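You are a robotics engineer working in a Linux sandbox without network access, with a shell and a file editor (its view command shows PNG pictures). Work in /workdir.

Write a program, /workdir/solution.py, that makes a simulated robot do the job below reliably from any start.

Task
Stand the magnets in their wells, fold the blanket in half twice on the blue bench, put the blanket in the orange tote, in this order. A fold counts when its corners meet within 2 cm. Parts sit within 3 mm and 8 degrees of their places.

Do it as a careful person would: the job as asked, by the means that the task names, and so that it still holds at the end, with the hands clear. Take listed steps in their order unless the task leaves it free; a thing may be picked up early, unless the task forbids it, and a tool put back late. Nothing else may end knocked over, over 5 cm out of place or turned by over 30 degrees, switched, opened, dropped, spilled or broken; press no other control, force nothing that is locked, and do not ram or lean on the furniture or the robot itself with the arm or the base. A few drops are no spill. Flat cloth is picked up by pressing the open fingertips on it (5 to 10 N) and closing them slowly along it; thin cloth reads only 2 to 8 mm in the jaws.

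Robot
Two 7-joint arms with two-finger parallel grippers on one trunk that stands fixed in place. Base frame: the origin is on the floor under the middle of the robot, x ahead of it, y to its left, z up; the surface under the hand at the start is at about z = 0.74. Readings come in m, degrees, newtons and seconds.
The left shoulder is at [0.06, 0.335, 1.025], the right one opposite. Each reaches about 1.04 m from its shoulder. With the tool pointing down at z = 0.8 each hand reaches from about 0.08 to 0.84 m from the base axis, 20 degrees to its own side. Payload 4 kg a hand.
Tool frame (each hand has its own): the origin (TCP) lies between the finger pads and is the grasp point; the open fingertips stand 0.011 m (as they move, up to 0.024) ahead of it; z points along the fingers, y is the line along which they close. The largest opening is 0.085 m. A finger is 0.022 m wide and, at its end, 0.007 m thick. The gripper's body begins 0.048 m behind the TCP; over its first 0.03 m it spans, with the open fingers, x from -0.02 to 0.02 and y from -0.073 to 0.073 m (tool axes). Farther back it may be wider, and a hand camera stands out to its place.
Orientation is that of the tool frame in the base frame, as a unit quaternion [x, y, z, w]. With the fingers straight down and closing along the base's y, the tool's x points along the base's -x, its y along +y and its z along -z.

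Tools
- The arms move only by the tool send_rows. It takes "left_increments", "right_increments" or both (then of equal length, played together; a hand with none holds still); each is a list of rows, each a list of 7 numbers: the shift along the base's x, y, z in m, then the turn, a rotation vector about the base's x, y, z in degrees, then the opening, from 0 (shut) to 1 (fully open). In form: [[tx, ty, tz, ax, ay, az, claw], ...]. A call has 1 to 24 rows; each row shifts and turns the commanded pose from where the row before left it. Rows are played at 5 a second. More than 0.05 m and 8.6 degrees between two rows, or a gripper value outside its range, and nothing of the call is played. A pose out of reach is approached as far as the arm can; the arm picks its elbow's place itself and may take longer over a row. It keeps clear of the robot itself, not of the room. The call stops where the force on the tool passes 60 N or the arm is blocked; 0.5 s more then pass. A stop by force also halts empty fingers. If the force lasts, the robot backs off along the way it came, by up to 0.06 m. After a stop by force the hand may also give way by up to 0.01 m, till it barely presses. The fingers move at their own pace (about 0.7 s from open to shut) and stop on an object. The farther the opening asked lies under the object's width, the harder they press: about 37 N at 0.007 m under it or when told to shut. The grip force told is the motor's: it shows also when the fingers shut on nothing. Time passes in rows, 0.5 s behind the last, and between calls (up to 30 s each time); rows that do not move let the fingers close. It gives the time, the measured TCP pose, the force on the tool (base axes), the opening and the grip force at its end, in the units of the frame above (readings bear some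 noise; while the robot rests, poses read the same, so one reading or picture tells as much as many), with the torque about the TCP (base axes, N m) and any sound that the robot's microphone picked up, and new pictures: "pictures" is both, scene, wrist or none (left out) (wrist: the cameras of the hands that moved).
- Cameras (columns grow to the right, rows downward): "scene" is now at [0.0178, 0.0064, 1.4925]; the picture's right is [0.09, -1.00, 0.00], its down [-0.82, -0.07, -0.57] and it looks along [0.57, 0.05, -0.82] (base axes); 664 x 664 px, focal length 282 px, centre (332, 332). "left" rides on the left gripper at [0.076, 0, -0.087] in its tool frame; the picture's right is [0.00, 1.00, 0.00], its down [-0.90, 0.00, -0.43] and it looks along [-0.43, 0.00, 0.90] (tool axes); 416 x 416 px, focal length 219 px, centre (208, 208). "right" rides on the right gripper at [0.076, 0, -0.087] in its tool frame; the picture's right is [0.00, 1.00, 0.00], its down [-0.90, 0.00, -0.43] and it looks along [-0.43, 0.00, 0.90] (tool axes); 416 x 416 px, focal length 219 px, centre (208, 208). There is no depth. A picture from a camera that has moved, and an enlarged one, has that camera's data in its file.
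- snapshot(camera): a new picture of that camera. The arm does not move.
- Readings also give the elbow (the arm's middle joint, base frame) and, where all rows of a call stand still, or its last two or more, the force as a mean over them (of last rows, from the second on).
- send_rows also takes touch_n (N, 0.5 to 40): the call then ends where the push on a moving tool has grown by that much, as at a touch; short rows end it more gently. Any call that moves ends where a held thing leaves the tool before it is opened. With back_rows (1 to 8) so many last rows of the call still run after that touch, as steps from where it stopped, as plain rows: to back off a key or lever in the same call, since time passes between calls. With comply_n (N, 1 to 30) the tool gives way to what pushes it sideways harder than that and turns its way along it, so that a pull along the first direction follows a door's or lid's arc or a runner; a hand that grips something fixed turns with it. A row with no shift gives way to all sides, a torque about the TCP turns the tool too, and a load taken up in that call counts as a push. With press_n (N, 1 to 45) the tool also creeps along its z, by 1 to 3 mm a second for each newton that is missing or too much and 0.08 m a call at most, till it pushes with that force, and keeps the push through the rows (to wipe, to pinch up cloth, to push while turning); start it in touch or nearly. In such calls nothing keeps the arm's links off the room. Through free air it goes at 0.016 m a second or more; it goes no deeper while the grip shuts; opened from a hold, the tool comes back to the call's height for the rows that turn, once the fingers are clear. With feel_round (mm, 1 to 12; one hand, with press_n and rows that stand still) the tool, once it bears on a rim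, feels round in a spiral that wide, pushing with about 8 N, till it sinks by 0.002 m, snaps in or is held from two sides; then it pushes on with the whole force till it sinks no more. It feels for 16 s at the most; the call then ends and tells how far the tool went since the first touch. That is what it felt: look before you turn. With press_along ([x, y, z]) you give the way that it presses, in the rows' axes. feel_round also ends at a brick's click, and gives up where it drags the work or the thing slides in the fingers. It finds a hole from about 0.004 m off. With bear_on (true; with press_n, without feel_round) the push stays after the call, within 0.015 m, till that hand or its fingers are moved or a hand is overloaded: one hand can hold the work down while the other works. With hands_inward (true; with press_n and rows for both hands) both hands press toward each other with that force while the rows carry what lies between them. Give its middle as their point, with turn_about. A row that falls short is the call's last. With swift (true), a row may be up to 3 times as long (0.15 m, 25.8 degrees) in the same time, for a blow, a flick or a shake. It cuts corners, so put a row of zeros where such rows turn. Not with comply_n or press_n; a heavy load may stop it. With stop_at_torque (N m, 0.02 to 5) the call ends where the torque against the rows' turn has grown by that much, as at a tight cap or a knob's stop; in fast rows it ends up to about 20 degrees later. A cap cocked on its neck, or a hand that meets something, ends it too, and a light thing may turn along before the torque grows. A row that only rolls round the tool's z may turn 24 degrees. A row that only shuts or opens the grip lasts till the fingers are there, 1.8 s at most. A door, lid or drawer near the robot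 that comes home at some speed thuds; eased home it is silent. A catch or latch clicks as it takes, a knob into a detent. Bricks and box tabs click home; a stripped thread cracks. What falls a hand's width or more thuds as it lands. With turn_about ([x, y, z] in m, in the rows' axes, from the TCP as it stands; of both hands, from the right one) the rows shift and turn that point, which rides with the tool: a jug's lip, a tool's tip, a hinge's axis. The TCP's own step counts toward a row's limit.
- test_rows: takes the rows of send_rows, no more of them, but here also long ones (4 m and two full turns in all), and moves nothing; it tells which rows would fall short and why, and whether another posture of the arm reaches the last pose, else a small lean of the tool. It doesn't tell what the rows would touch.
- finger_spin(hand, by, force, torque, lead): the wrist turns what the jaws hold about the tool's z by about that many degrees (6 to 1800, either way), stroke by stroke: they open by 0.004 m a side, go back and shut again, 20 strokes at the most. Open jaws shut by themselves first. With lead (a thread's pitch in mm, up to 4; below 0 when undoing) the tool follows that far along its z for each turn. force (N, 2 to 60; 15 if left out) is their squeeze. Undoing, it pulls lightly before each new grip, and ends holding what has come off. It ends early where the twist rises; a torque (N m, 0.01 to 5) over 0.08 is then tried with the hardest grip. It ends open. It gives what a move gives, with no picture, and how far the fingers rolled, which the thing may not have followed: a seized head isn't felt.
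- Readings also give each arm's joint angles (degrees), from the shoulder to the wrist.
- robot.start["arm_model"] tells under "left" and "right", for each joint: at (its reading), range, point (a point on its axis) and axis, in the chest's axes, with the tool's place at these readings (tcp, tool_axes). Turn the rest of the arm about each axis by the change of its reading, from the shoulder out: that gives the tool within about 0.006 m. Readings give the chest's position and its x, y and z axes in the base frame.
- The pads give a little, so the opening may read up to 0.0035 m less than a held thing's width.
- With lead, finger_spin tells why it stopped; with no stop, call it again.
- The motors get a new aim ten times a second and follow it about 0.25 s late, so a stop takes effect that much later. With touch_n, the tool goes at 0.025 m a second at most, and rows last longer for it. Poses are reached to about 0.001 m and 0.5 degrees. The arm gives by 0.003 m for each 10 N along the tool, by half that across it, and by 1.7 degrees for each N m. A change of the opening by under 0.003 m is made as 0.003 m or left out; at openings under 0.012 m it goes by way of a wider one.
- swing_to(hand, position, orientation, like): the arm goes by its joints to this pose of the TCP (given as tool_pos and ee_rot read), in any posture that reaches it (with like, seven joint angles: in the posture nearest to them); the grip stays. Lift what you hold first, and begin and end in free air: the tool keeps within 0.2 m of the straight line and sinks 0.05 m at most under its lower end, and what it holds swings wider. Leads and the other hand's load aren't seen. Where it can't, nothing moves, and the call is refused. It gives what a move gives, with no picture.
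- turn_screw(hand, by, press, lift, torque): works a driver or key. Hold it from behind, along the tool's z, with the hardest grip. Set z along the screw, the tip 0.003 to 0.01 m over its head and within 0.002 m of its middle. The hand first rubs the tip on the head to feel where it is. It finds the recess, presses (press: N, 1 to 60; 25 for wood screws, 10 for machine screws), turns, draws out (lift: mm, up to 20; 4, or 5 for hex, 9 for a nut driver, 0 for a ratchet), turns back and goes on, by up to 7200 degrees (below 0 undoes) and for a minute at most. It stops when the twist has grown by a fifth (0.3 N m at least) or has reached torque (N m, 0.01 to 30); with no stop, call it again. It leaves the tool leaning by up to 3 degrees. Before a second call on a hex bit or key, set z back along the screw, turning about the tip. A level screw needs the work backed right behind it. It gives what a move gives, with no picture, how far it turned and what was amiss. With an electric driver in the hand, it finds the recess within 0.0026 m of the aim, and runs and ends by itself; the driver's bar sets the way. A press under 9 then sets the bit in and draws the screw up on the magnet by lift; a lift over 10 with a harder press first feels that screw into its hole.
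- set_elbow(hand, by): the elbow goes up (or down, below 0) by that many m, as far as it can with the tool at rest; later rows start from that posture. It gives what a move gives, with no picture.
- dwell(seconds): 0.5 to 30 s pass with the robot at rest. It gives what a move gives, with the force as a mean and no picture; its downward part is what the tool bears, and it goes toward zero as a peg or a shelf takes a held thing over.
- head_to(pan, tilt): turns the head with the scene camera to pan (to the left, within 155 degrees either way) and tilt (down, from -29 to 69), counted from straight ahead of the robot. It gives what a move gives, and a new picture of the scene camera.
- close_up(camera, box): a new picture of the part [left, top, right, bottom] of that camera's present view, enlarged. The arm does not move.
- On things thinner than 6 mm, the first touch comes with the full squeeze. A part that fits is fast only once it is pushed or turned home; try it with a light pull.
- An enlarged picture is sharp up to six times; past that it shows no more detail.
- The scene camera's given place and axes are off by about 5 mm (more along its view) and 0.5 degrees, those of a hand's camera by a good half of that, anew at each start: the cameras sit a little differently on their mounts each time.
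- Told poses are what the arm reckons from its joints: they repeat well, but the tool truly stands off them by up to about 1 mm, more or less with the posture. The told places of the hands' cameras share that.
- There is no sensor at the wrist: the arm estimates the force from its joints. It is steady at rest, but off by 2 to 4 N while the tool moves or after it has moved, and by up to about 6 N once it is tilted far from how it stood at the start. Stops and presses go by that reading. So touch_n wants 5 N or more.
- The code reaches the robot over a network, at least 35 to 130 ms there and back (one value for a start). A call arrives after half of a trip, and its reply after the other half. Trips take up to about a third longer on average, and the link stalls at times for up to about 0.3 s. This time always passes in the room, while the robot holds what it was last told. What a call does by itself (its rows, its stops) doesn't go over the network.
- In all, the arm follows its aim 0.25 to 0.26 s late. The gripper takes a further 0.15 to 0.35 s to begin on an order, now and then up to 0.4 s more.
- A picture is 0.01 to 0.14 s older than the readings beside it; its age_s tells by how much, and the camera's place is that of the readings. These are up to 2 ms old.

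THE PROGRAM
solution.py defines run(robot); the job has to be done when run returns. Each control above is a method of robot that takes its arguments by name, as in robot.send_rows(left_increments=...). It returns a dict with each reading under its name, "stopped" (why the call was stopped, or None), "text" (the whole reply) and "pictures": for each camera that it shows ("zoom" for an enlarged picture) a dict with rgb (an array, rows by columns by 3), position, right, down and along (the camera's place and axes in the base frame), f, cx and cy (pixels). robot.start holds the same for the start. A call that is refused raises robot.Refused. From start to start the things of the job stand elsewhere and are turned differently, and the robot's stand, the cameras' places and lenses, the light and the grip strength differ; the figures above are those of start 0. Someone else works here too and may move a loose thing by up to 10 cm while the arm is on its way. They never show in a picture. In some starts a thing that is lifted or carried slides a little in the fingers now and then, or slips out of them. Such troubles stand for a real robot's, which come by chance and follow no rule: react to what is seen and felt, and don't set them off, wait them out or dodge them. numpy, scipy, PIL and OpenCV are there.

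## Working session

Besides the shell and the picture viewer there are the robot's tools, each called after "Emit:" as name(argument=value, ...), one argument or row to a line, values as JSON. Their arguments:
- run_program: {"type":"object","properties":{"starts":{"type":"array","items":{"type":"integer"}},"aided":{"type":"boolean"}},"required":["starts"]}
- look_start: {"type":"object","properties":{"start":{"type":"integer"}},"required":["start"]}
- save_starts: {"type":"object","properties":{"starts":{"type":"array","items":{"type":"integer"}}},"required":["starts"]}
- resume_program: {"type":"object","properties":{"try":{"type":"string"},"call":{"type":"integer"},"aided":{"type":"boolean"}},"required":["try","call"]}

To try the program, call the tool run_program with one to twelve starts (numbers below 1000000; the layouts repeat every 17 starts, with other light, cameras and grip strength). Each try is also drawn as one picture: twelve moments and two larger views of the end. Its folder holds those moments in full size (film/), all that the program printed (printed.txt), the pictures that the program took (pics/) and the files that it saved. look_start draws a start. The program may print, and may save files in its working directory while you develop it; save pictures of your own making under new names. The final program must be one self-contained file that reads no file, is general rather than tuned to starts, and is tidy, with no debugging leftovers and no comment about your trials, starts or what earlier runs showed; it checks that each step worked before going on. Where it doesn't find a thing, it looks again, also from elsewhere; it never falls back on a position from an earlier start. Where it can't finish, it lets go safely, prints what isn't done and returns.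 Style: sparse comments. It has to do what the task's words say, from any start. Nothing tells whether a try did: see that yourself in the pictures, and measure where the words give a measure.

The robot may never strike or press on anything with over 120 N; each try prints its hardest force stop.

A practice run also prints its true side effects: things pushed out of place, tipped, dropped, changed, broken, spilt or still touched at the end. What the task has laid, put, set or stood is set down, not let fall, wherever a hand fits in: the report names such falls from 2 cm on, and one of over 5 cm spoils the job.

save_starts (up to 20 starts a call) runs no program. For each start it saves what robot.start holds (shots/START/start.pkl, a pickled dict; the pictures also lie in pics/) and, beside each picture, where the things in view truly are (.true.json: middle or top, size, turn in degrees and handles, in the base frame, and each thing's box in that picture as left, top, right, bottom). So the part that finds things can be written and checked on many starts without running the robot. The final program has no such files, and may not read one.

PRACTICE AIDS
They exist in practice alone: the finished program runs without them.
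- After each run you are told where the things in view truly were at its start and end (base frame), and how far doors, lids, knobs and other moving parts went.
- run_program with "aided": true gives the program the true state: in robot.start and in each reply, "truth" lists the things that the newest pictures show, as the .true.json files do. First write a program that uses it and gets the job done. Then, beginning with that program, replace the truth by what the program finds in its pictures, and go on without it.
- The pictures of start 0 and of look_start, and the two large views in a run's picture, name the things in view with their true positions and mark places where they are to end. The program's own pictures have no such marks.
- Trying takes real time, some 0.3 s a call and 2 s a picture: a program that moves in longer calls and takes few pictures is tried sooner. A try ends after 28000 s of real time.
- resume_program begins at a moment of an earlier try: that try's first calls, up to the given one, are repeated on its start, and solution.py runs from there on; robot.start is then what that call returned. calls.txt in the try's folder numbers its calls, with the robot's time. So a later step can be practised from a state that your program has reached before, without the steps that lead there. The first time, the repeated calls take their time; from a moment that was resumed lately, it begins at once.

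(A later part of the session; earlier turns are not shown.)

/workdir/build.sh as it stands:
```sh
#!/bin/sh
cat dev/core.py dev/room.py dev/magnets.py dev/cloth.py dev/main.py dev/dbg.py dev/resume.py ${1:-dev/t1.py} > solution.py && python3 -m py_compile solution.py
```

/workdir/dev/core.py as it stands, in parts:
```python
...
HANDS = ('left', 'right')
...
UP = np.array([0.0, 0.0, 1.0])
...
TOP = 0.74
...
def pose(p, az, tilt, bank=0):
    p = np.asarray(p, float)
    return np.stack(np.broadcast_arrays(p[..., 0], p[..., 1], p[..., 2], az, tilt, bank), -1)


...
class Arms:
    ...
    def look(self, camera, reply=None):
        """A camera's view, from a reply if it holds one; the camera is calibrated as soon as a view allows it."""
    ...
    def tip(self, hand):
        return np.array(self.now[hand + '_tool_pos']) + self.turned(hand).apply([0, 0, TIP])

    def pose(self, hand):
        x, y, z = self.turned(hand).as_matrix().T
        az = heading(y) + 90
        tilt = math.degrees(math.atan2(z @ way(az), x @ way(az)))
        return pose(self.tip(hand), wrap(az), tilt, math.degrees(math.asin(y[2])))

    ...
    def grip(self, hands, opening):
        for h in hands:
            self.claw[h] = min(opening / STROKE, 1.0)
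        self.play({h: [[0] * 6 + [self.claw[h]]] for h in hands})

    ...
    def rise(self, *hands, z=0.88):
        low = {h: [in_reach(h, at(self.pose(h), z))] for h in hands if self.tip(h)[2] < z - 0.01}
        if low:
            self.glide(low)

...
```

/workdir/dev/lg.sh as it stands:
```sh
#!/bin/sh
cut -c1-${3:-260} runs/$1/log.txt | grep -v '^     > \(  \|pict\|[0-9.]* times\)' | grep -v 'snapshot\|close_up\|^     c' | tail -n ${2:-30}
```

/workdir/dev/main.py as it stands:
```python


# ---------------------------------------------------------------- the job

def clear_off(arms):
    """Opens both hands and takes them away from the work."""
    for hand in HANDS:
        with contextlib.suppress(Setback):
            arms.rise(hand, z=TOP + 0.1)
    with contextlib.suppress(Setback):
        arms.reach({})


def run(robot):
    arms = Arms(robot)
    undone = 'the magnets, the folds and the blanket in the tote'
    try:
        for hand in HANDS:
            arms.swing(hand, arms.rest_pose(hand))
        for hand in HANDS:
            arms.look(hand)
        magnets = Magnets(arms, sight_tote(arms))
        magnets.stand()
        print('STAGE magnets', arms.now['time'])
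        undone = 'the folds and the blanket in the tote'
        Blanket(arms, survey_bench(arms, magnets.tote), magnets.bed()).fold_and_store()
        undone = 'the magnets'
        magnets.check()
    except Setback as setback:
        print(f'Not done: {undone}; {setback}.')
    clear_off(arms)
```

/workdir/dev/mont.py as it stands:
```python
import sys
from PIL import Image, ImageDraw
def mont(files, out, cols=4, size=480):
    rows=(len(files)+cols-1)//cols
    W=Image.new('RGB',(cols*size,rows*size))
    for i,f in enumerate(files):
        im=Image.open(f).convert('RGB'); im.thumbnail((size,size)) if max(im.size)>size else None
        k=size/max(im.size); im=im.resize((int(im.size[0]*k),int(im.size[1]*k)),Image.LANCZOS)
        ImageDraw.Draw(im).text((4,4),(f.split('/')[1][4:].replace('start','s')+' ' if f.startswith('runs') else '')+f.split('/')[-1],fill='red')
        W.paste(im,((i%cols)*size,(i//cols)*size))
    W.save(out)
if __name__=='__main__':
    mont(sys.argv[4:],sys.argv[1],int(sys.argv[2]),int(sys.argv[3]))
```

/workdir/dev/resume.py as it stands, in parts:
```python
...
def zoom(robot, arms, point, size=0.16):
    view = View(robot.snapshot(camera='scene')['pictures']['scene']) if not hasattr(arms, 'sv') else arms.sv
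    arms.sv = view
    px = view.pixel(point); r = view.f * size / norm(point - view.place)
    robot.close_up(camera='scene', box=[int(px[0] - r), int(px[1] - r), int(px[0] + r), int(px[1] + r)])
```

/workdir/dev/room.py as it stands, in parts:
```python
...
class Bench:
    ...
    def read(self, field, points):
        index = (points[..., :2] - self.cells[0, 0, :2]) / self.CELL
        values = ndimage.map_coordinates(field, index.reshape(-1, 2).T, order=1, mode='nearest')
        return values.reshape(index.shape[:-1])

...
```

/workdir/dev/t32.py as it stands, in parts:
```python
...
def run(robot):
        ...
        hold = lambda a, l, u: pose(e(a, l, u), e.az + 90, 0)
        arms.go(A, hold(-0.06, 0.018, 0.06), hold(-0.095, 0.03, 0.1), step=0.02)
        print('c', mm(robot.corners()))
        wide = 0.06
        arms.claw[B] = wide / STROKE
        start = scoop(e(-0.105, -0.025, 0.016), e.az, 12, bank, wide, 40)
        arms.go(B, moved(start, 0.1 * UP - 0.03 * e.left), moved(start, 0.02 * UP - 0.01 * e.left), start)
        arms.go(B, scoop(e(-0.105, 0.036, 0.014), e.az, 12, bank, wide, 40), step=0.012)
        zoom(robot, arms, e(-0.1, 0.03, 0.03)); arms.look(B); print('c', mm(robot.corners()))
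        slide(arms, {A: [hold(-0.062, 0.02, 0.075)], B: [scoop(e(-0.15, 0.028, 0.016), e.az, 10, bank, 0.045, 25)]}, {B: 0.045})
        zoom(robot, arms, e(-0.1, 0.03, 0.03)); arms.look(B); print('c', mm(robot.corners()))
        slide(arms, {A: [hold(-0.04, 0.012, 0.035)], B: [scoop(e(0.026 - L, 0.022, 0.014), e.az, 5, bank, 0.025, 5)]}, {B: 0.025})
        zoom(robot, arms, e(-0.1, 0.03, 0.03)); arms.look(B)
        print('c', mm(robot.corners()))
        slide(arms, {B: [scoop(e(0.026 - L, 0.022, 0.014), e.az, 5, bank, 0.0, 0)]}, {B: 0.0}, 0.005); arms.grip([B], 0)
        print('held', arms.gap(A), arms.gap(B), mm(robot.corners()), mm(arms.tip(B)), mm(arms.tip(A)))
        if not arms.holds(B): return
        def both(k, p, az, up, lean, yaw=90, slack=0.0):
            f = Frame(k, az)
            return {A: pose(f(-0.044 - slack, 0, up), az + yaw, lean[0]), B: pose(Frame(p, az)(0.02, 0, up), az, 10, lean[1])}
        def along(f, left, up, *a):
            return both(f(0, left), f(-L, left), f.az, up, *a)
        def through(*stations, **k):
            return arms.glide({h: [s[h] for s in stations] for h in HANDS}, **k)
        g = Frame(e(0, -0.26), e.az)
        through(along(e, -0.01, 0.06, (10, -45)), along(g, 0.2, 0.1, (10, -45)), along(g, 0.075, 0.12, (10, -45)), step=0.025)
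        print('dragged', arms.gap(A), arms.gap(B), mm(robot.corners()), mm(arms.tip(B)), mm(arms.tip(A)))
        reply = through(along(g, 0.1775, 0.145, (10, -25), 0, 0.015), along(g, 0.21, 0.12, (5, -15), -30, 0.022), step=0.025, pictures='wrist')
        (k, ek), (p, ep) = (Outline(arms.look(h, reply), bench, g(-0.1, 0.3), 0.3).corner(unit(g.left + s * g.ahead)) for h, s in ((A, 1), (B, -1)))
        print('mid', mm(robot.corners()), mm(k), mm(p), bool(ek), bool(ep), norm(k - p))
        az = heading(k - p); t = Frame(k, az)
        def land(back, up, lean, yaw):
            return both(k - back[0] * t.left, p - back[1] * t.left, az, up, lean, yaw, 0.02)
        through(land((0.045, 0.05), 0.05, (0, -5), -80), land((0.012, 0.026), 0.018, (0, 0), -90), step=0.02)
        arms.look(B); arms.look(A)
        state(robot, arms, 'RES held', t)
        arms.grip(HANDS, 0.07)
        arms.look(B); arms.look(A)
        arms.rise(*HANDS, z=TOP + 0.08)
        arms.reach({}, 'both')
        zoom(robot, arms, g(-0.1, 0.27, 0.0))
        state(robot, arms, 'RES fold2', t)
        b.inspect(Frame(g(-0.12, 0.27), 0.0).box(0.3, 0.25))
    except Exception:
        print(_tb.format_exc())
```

```bash
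cd /workdir; dev/lg.sh 074_start53 34; P=runs/074_start53/pics; rm -f v/a.png; python3 dev/mont.py v/a.png 4 400 $(ls $P/*.png | tail -n +9 | grep -v scene | head -16)
```

```text
[10] send_rows gather t=213.1 real=40  | l [0.65   0.2171 0.7376] F[-1.2, -1.0, 8.1] gap 0.0564 g2.2 q[ 14  56   7  71  -8  53 -95]
[11] send_rows gather t=215.1 real=47  | l [0.6273 0.2169 0.7423] F[2.5, -1.7, 7.0] gap 0.0124 g2.3 q[ 15  53   7  78  -8  49 -95]
## pinch [(0.0124, 7.0)]
##      TRUE [356, 6, 353, 10, 362, 347] [[450, 566, 1], [437, 210, 1], [436, 204, 1], [445, 557, 1]] top 0.759
[12] send_rows lift t=218.2 real=56  | l [0.6234 0.2172 0.762 ] F[1.8, -2.2, -1.8] gap 0.0028 g29.3 q[ 15  51   8  78  -8  52 -95]
## lifted [(0.0028, 29.3)]
## lift True
[13] send_rows  t=220.3 real=63  | l [0.571  0.2351 0.8398] F[2.0, -1.2, -3.3] gap 0.0028 g29.8 q[ 16  38   9  87  -7  55 -94]
## c [[457, 568, 741], [424, 212, 741], [422, 206, 741], [451, 559, 741]]
[14] send_rows  t=224.3 real=75  | r [0.542  0.2028 0.7672] F[0.7, 0.4, 3.0] gap 0.0605 g0.0 q[  8  69 -47  94  -9  -8  28]
[15] send_rows  t=226.7 real=83  | r [0.5432 0.2641 0.7664] F[1.8, 0.7, 1.7] gap 0.0605 g0.1 q[ 17  69 -43  86 -12  -6  25]
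## c [[457, 568, 741], [424, 212, 741], [422, 206, 741], [451, 559, 741]]
## room 1.0
[19] send_rows slide t=228.3 real=93  | l [0.6035 0.2254 0.8151] F[1.6, -1.6, -1.8] gap 0.0028 g29.8 q[ 15  44   8  80  -7  56 -94] | r [0.5071 0.2498 0.7698] F[1.1, 1.7, 2.1] gap 0.0453 g0.0 q[ 14  68 -46  93 -18  -9  18]
## c [[458, 568, 741], [420, 213, 741], [418, 206, 741], [452, 559, 741]]
## room 1.0
[22] send_rows slide t=230.0 real=101  | l [0.6252 0.217  0.7747] F[0.5, -3.6, 0.5] gap 0.0028 g29.2 q[ 16  50   8  76  -8  54 -95] | r [0.4578 0.2376 0.7626] F[3.4, 1.2, 2.6] gap 0.0248 g0.1 q[ 11  71 -51  98 -26 -10   9]
## c [[458, 568, 741], [425, 215, 758], [426, 208, 763], [452, 559, 741]]
## room 1.0
[25] send_rows slide t=231.4 real=107  | r [0.4598 0.229  0.754 ] F[1.7, 2.2, 2.8] gap 0.0023 g29.5 q[  9  72 -52  98 -27  -9   7]
[26] send_rows grip t=232.1 real=109  | r [0.4598 0.229  0.7541] F[1.8, 2.4, 2.5] gap 0.0023 g29.8 q[  9  72 -52  98 -27  -9   7]
## held 0.0028 0.0023 [[456, 566, 741], [426, 216, 762], [426, 212, 772], [451, 558, 741]] [460, 229, 754] [625, 217, 775]
[27] send_rows through t=235.4 real=121  | l [0.6191 0.0198 0.8598] F[0.5, -0.2, -1.6] gap 0.0028 g30.2 q[  38   59   15   41   -4   86 -118] | r [0.4505 0.0217 0.8592] F[2.5, 3.2, 2.5] gap 0.0023 g30.3 q[-18  48 -57 123 -27  -3   5]
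## dragged 0.0028 0.0023 [[436, 306, 741], [415, 13, 867], [415, 9, 876], [431, 297, 741]] [451, 22, 859] [619, 20, 860]
[28] send_rows through t=240.0 real=141 right+left | l [0.599  0.1553 0.8599] F[-0.8, -2.7, 0.7] gap 0.0028 g29.4 q[  6  41 -19  81  14  56   2] | r [0.4527 0.1566 0.8605] F[2.0, 0.2, 1.3] gap 0.0023 g29.7 q[ 57  38  12  86 -15  38 -41]
## mid [[435, 297, 741], [418, 147, 871], [417, 155, 881], [431, 288, 741]] [664, 314, 740] [433, 296, 740] True True 0.23224994751979325
[29] send_rows through t=243.0 real=155  | l [0.595  0.2948 0.7567] F[-9.6, -5.0, 0.2] gap 0.0028 g30.3 q[-14  53 -31  84  30  52  59] | r [0.4621 0.2728 0.7592] F[10.3, 4.4, 0.6] gap 0.0023 g29.5 q[ 66  68  18  41  -8  66 -52]
## RES held [[6, 16, -17], [-3, -15, 13], [-4, -8, 21], [1, 7, -16]] worst 46 mid [430, 281, 758] [0.0028, 0.0023] 0.783 0.23
[32] send_rows grip t=246.1 real=169  | l [0.5932 0.2946 0.7564] F[0.7, 0.4, -1.9] gap 0.0708 g0.0 q[-14  53 -31  84  30  53  59] | r [0.4645 0.2731 0.7582] F[-1.1, 0.7, 1.4] gap 0.0704 g0.1 q[ 65  68  18  40  -8  66 -52]
[35] send_rows rise t=247.8 real=176  | l [0.6018 0.2978 0.8227] F[-0.6, -0.7, -1.8] gap 0.0708 g0.0 q[-15  47 -33  81  28  60  62] | r [0.4525 0.2692 0.8202] F[0.3, 1.4, -1.0] gap 0.0704 g0.1 q[ 66  63  17  39  -8  73 -52]
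[36] send_rows reach t=252.6 real=186 scene+right+left | l [0.4359 0.6644 1.0594] F[0.2, -2.3, -1.4] gap 0.0851 g0.1 q[-51   8 -10  96   2  50  -1] | r [ 0.5564 -0.2757  1.059 ] F[-0.4, 1.4, 0.3] gap 0.0851 g0.1 q[27  7 24 98 -5 50  6]
## RES fold2 [[-19, -25, -3], [19, 27, 3], [25, 32, 2], [-25, -34, -2]] worst 83 mid [491, 358, 744] [0.0851, 0.0851] 0.79 0.26
[38] send_rows reach<view_at<overlook<inspect t=256.3 real=191 left | l [0.5069 0.2045 0.9599] F[0.4, -2.2, -0.8] gap 0.0851 g0.0 q[ -4  21 -33  98  23  57 -54]
## shift left [-0.001   0.0015 -0.    ] [0.9925 1.     0.9764]
```

View /workdir/v/a.png

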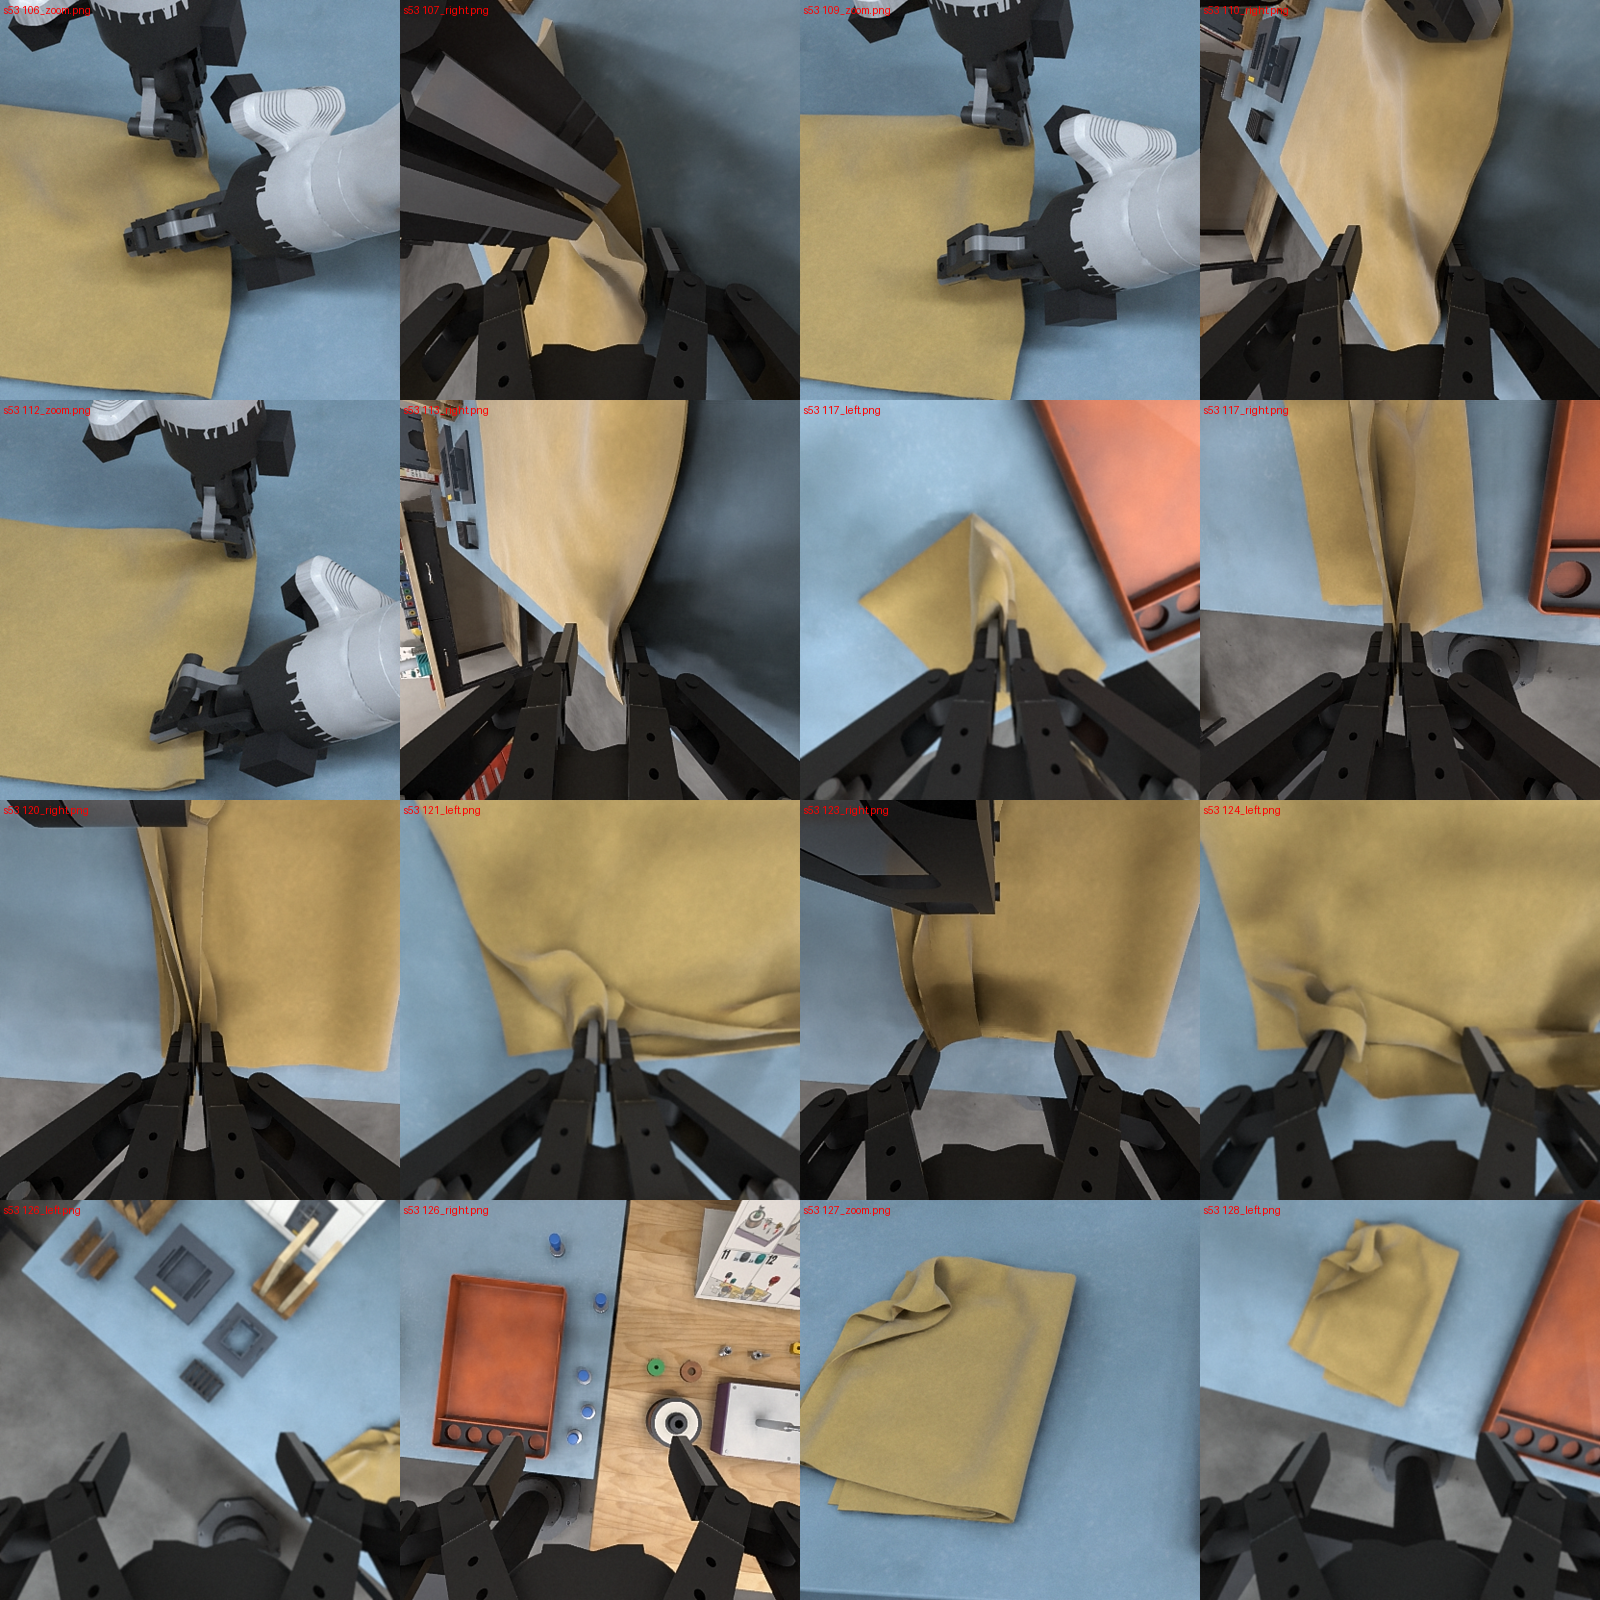

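```bash
cd /workdir && python3 - <<'EOF'
s=open('dev/t32.py').read()
s=s.replace("        zoom(robot, arms, e(-0.1, 0.03, 0.03)); arms.look(B); print","        print").replace("        zoom(robot, arms, e(-0.1, 0.03, 0.03)); arms.look(B)\n","")
s=s.replace("0.026 - L","0.018 - L")
a=s.index("        reply = through(along(g, 0.1775"); b=s.index("        (k, ek), (p, ep)")
s=s[:a]+'''        for yaw, left, up, low in ((60, 0.14, 0.15, 0.09), (10, 0.17, 0.155, 0.09), (-40, 0.2, 0.14, 0.08), (-90, 0.23, 0.12, 0.07)):
            reply = through({A: pose(g(-0.075, left, up), g.az + yaw, 0), B: pose(g(0.03 - L, left, low), g.az, 30, -20)}, step=0.025, pictures='wrist')
            zoom(robot, arms, arms.tip(A) - 0.03 * UP, 0.1)
            if yaw == -40: seen = reply
        reply = seen
'''+s[b:]
s=s.replace("arms.grip(HANDS, 0.07)","arms.grip(HANDS, 0.08)").replace("arms.rise(*HANDS, z=TOP + 0.08)","arms.rise(*HANDS, z=TOP + 0.12)")
open('dev/t32.py','w').write(s)
EOF
./build.sh dev/t32.py
```

```text
(no output)
```

Emit:
resume_program(
  try="068_start53",
  call=62,
  aided=true,
)

```text
start 53: the program ran to its end; ended at 271 s after 42 calls; force stops 0; side effects: none; picture: runs/075_start53/film.png
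truly, at the start (base frame, m): magnet middle [0.494, -0.23, 0.757], turned -92.0 degrees; magnet middle [0.55, -0.253, 0.757], turned 2.0 degrees; magnet middle [0.622, -0.236, 0.757], turned -80.0 degrees; magnet middle [0.886, -0.148, 0.757], turned -121.0 degrees; magnet middle [0.778, -0.253, 0.757], turned -119.0 degrees; blanket middle [0.64, 0.321, 0.765], its own corners [[0.501, 0.353, 0.741], [0.606, 0.287, 0.741], [0.72, 0.382, 0.741], [0.679, 0.27, 0.756]], 19% lying open; blue bench top [0.725, 0.434, 0.74], turned 90.0 degrees; orange tote top [0.648, -0.065, 0.744], turned -90.0 degrees; small wire spool middle [0.55, -0.428, 0.769], turned -90.0 degrees; tote middle [0.62, -0.065, 0.756], turned -90.0 degrees; spool washer middle [0.66, -0.385, 0.745], turned -90.0 degrees; brake disc middle [0.66, -0.46, 0.745], turned -90.0 degrees
truly, at the end (base frame, m): magnet middle [0.494, -0.23, 0.757], turned -92.0 degrees; magnet middle [0.55, -0.253, 0.757], turned 2.0 degrees; magnet middle [0.622, -0.236, 0.757], turned -80.0 degrees; magnet middle [0.886, -0.148, 0.757], turned -121.0 degrees; magnet middle [0.778, -0.253, 0.757], turned -119.0 degrees; blanket middle [0.56, 0.234, 0.745], its own corners [[0.431, 0.291, 0.741], [0.446, 0.3, 0.744], [0.448, 0.317, 0.746], [0.428, 0.281, 0.741]], 27% lying open; blue bench top [0.725, 0.434, 0.74], turned 90.0 degrees; orange tote top [0.648, -0.065, 0.744], turned -90.0 degrees; small wire spool middle [0.55, -0.428, 0.769], turned -90.0 degrees; tote middle [0.62, -0.065, 0.756], turned -90.0 degrees; spool washer middle [0.66, -0.385, 0.745], turned -90.0 degrees; brake disc middle [0.66, -0.46, 0.745], turned -90.0 degrees; brake spring middle [0.71, -0.525, 0.75], turned -90.0 degrees
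```

```bash
cd /workdir; dev/lg.sh 075_start53 24; P=runs/075_start53/pics; rm -f v/a.png; python3 dev/mont.py v/a.png 6 320 $(ls $P/*.png | tail -n +8 | grep -v scene | head -24)
```

```text
[17] send_rows slide t=228.8 real=102  | l [0.6249 0.2176 0.7756] F[1.0, -2.6, -0.9] gap 0.0039 g8.1 q[ 16  50   9  76  -8  54 -95] | r [0.4504 0.2366 0.763 ] F[3.5, 3.2, 1.7] gap 0.0248 g0.0 q[ 11  70 -51  99 -26 -11   9]
## c [[454, 563, 741], [442, 214, 768], [442, 208, 771], [448, 554, 741]]
## room 1.0
[18] send_rows slide t=230.0 real=107  | r [0.4519 0.2279 0.7541] F[2.8, 1.7, 3.3] gap 0.0023 g29.6 q[  9  73 -53 100 -26 -12   7]
[19] send_rows grip t=230.8 real=110  | r [0.4518 0.2279 0.7542] F[2.8, 1.6, 3.4] gap 0.0023 g29.6 q[  9  73 -53 100 -26 -12   7]
## held 0.0039 0.0023 [[452, 561, 741], [443, 212, 766], [445, 206, 772], [447, 552, 741]] [452, 228, 754] [625, 217, 775]
[20] send_rows through t=233.9 real=134  | l [0.619  0.0193 0.8598] F[0.6, -1.4, -1.7] gap 0.0039 g7.4 q[  38   59   15   41   -5   86 -118] | r [0.4522 0.0214 0.8596] F[0.7, 1.1, -0.4] gap 0.0023 g29.4 q[-19  49 -57 122 -27  -3   6]
## dragged 0.0039 0.0023 [[432, 301, 741], [441, 8, 873], [442, 2, 879], [427, 292, 741]] [452, 21, 860] [619, 19, 860]
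[21] send_rows through t=236.2 real=156 right+left | l [0.5895 0.0858 0.8906] F[-1.5, -1.8, -2.2] gap 0.0039 g8.3 q[ 26  43   3  67  -3  70 -82] | r [0.4616 0.0862 0.8302] F[1.1, 2.0, 1.7] gap 0.0023 g30.0 q[ 44  35 -14 115 -82 -21  28]
[24] send_rows through t=238.9 real=181 right+left | l [0.5898 0.1151 0.8952] F[1.5, -3.5, -1.2] gap 0.0039 g7.5 q[ 18  42  -8  69   6  69 -36] | r [0.4631 0.1158 0.8298] F[-0.2, -1.0, 2.7] gap 0.0023 g29.9 q[ 46  37 -14 110 -89 -22  36]
[26] send_rows through t=241.6 real=206 right+left | l [0.5904 0.1452 0.8788] F[-0.6, -3.1, -0.1] gap 0.0039 g7.6 q[  8  43 -20  73  14  66  11] | r [0.462  0.1455 0.8197] F[0.5, -1.3, 1.3] gap 0.0023 g30.0 q[ 48  40 -14 106 -90 -24  35]
[28] send_rows through t=244.2 real=230 right+left | l [0.5897 0.1746 0.8601] F[1.0, -0.9, -0.9] gap 0.0037 g7.7 q[ -1  46 -33  76  25  66  56] | r [0.4629 0.177  0.8102] F[0.0, 0.5, 1.0] gap 0.0023 g29.8 q[ 50  44 -15 101 -95 -26  40]
## mid [[429, 291, 741], [446, 172, 823], [445, 170, 831], [426, 281, 741]] [654, 333, 740] [429, 289, 740] True True 0.2296414112184499
[30] send_rows through t=247.4 real=259  | l [0.5929 0.3093 0.7588] F[-0.9, -2.7, 2.2] gap 0.0037 g7.2 q[-13  51 -27  86  28  49  56] | r [0.4531 0.2682 0.7596] F[0.2, 0.4, 3.2] gap 0.0028 g29.5 q[  48   71  -43   45 -128  -71  110]
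## RES held [[-3, 16, -21], [6, -12, 17], [6, -10, 24], [-8, 5, -20]] worst 52 mid [435, 275, 762] [0.0037, 0.0028] 0.786 0.25
[33] send_rows grip t=249.4 real=274  | l [0.5932 0.3093 0.7582] F[-0.1, -1.3, 0.5] gap 0.0805 g0.1 q[-13  51 -27  86  28  49  56] | r [0.4534 0.2672 0.7582] F[1.6, 0.3, 0.0] gap 0.08 g0.0 q[  48   71  -43   45 -128  -71  110]
[36] send_rows rise t=251.3 real=286  | l [0.5938 0.3099 0.8605] F[2.0, -0.8, -2.6] gap 0.0805 g0.1 q[-15  43 -31  81  23  62  60] | r [0.4532 0.2679 0.86  ] F[0.3, 0.4, -0.6] gap 0.08 g0.1 q[  49   66  -46   37 -130  -82  115]
[37] send_rows rise<reach t=252.6 real=288  | l [0.5935 0.3092 0.8794] F[2.8, -1.1, -1.0] gap 0.0851 g0.1 q[-15  41 -31  80  22  65  60] | r [0.4508 0.2637 0.88  ] F[1.4, 1.5, 0.4] gap 0.0849 g0.0 q[  49   64  -47   37 -130  -84  116]
[38] send_rows reach t=257.3 real=293  | l [0.4359 0.6652 1.0606] F[2.4, -1.5, -2.0] gap 0.0851 g0.1 q[-48   8  -6  96   1  51   0]
[39] swing_to swing<reach t=266.3 real=303  | r [ 0.557  -0.2769  1.0601] F[1.3, 2.5, -1.2] gap 0.0849 g0.1 q[ 8  7  3 98 -1 50  2]
[40] send_rows reach t=267.0 real=307 scene+right+left | l [0.4346 0.6652 1.0591] F[1.9, -0.8, -1.6] gap 0.0851 g0.0 q[-48   8  -6  96   1  51   0] | r [ 0.556  -0.2762  1.0601] F[1.7, 1.3, -2.1] gap 0.0849 g0.1 q[ 8  7  3 97 -1 51  1]
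## RES fold2 [[-8, -5, -2], [8, 1, 1], [13, 18, 3], [-13, -14, -2]] worst 41 mid [438, 297, 743] [0.0851, 0.0849] 0.763 0.27
[42] send_rows reach<view_at<overlook<inspect t=270.6 real=313 left | l [0.5074 0.2034 0.9606] F[0.7, -2.1, -2.1] gap 0.0851 g0.1 q[ -1  20 -30  98  22  57 -54]
## shift left [-0.0012  0.0018 -0.0002] [0.9925 1.     0.9765]
```

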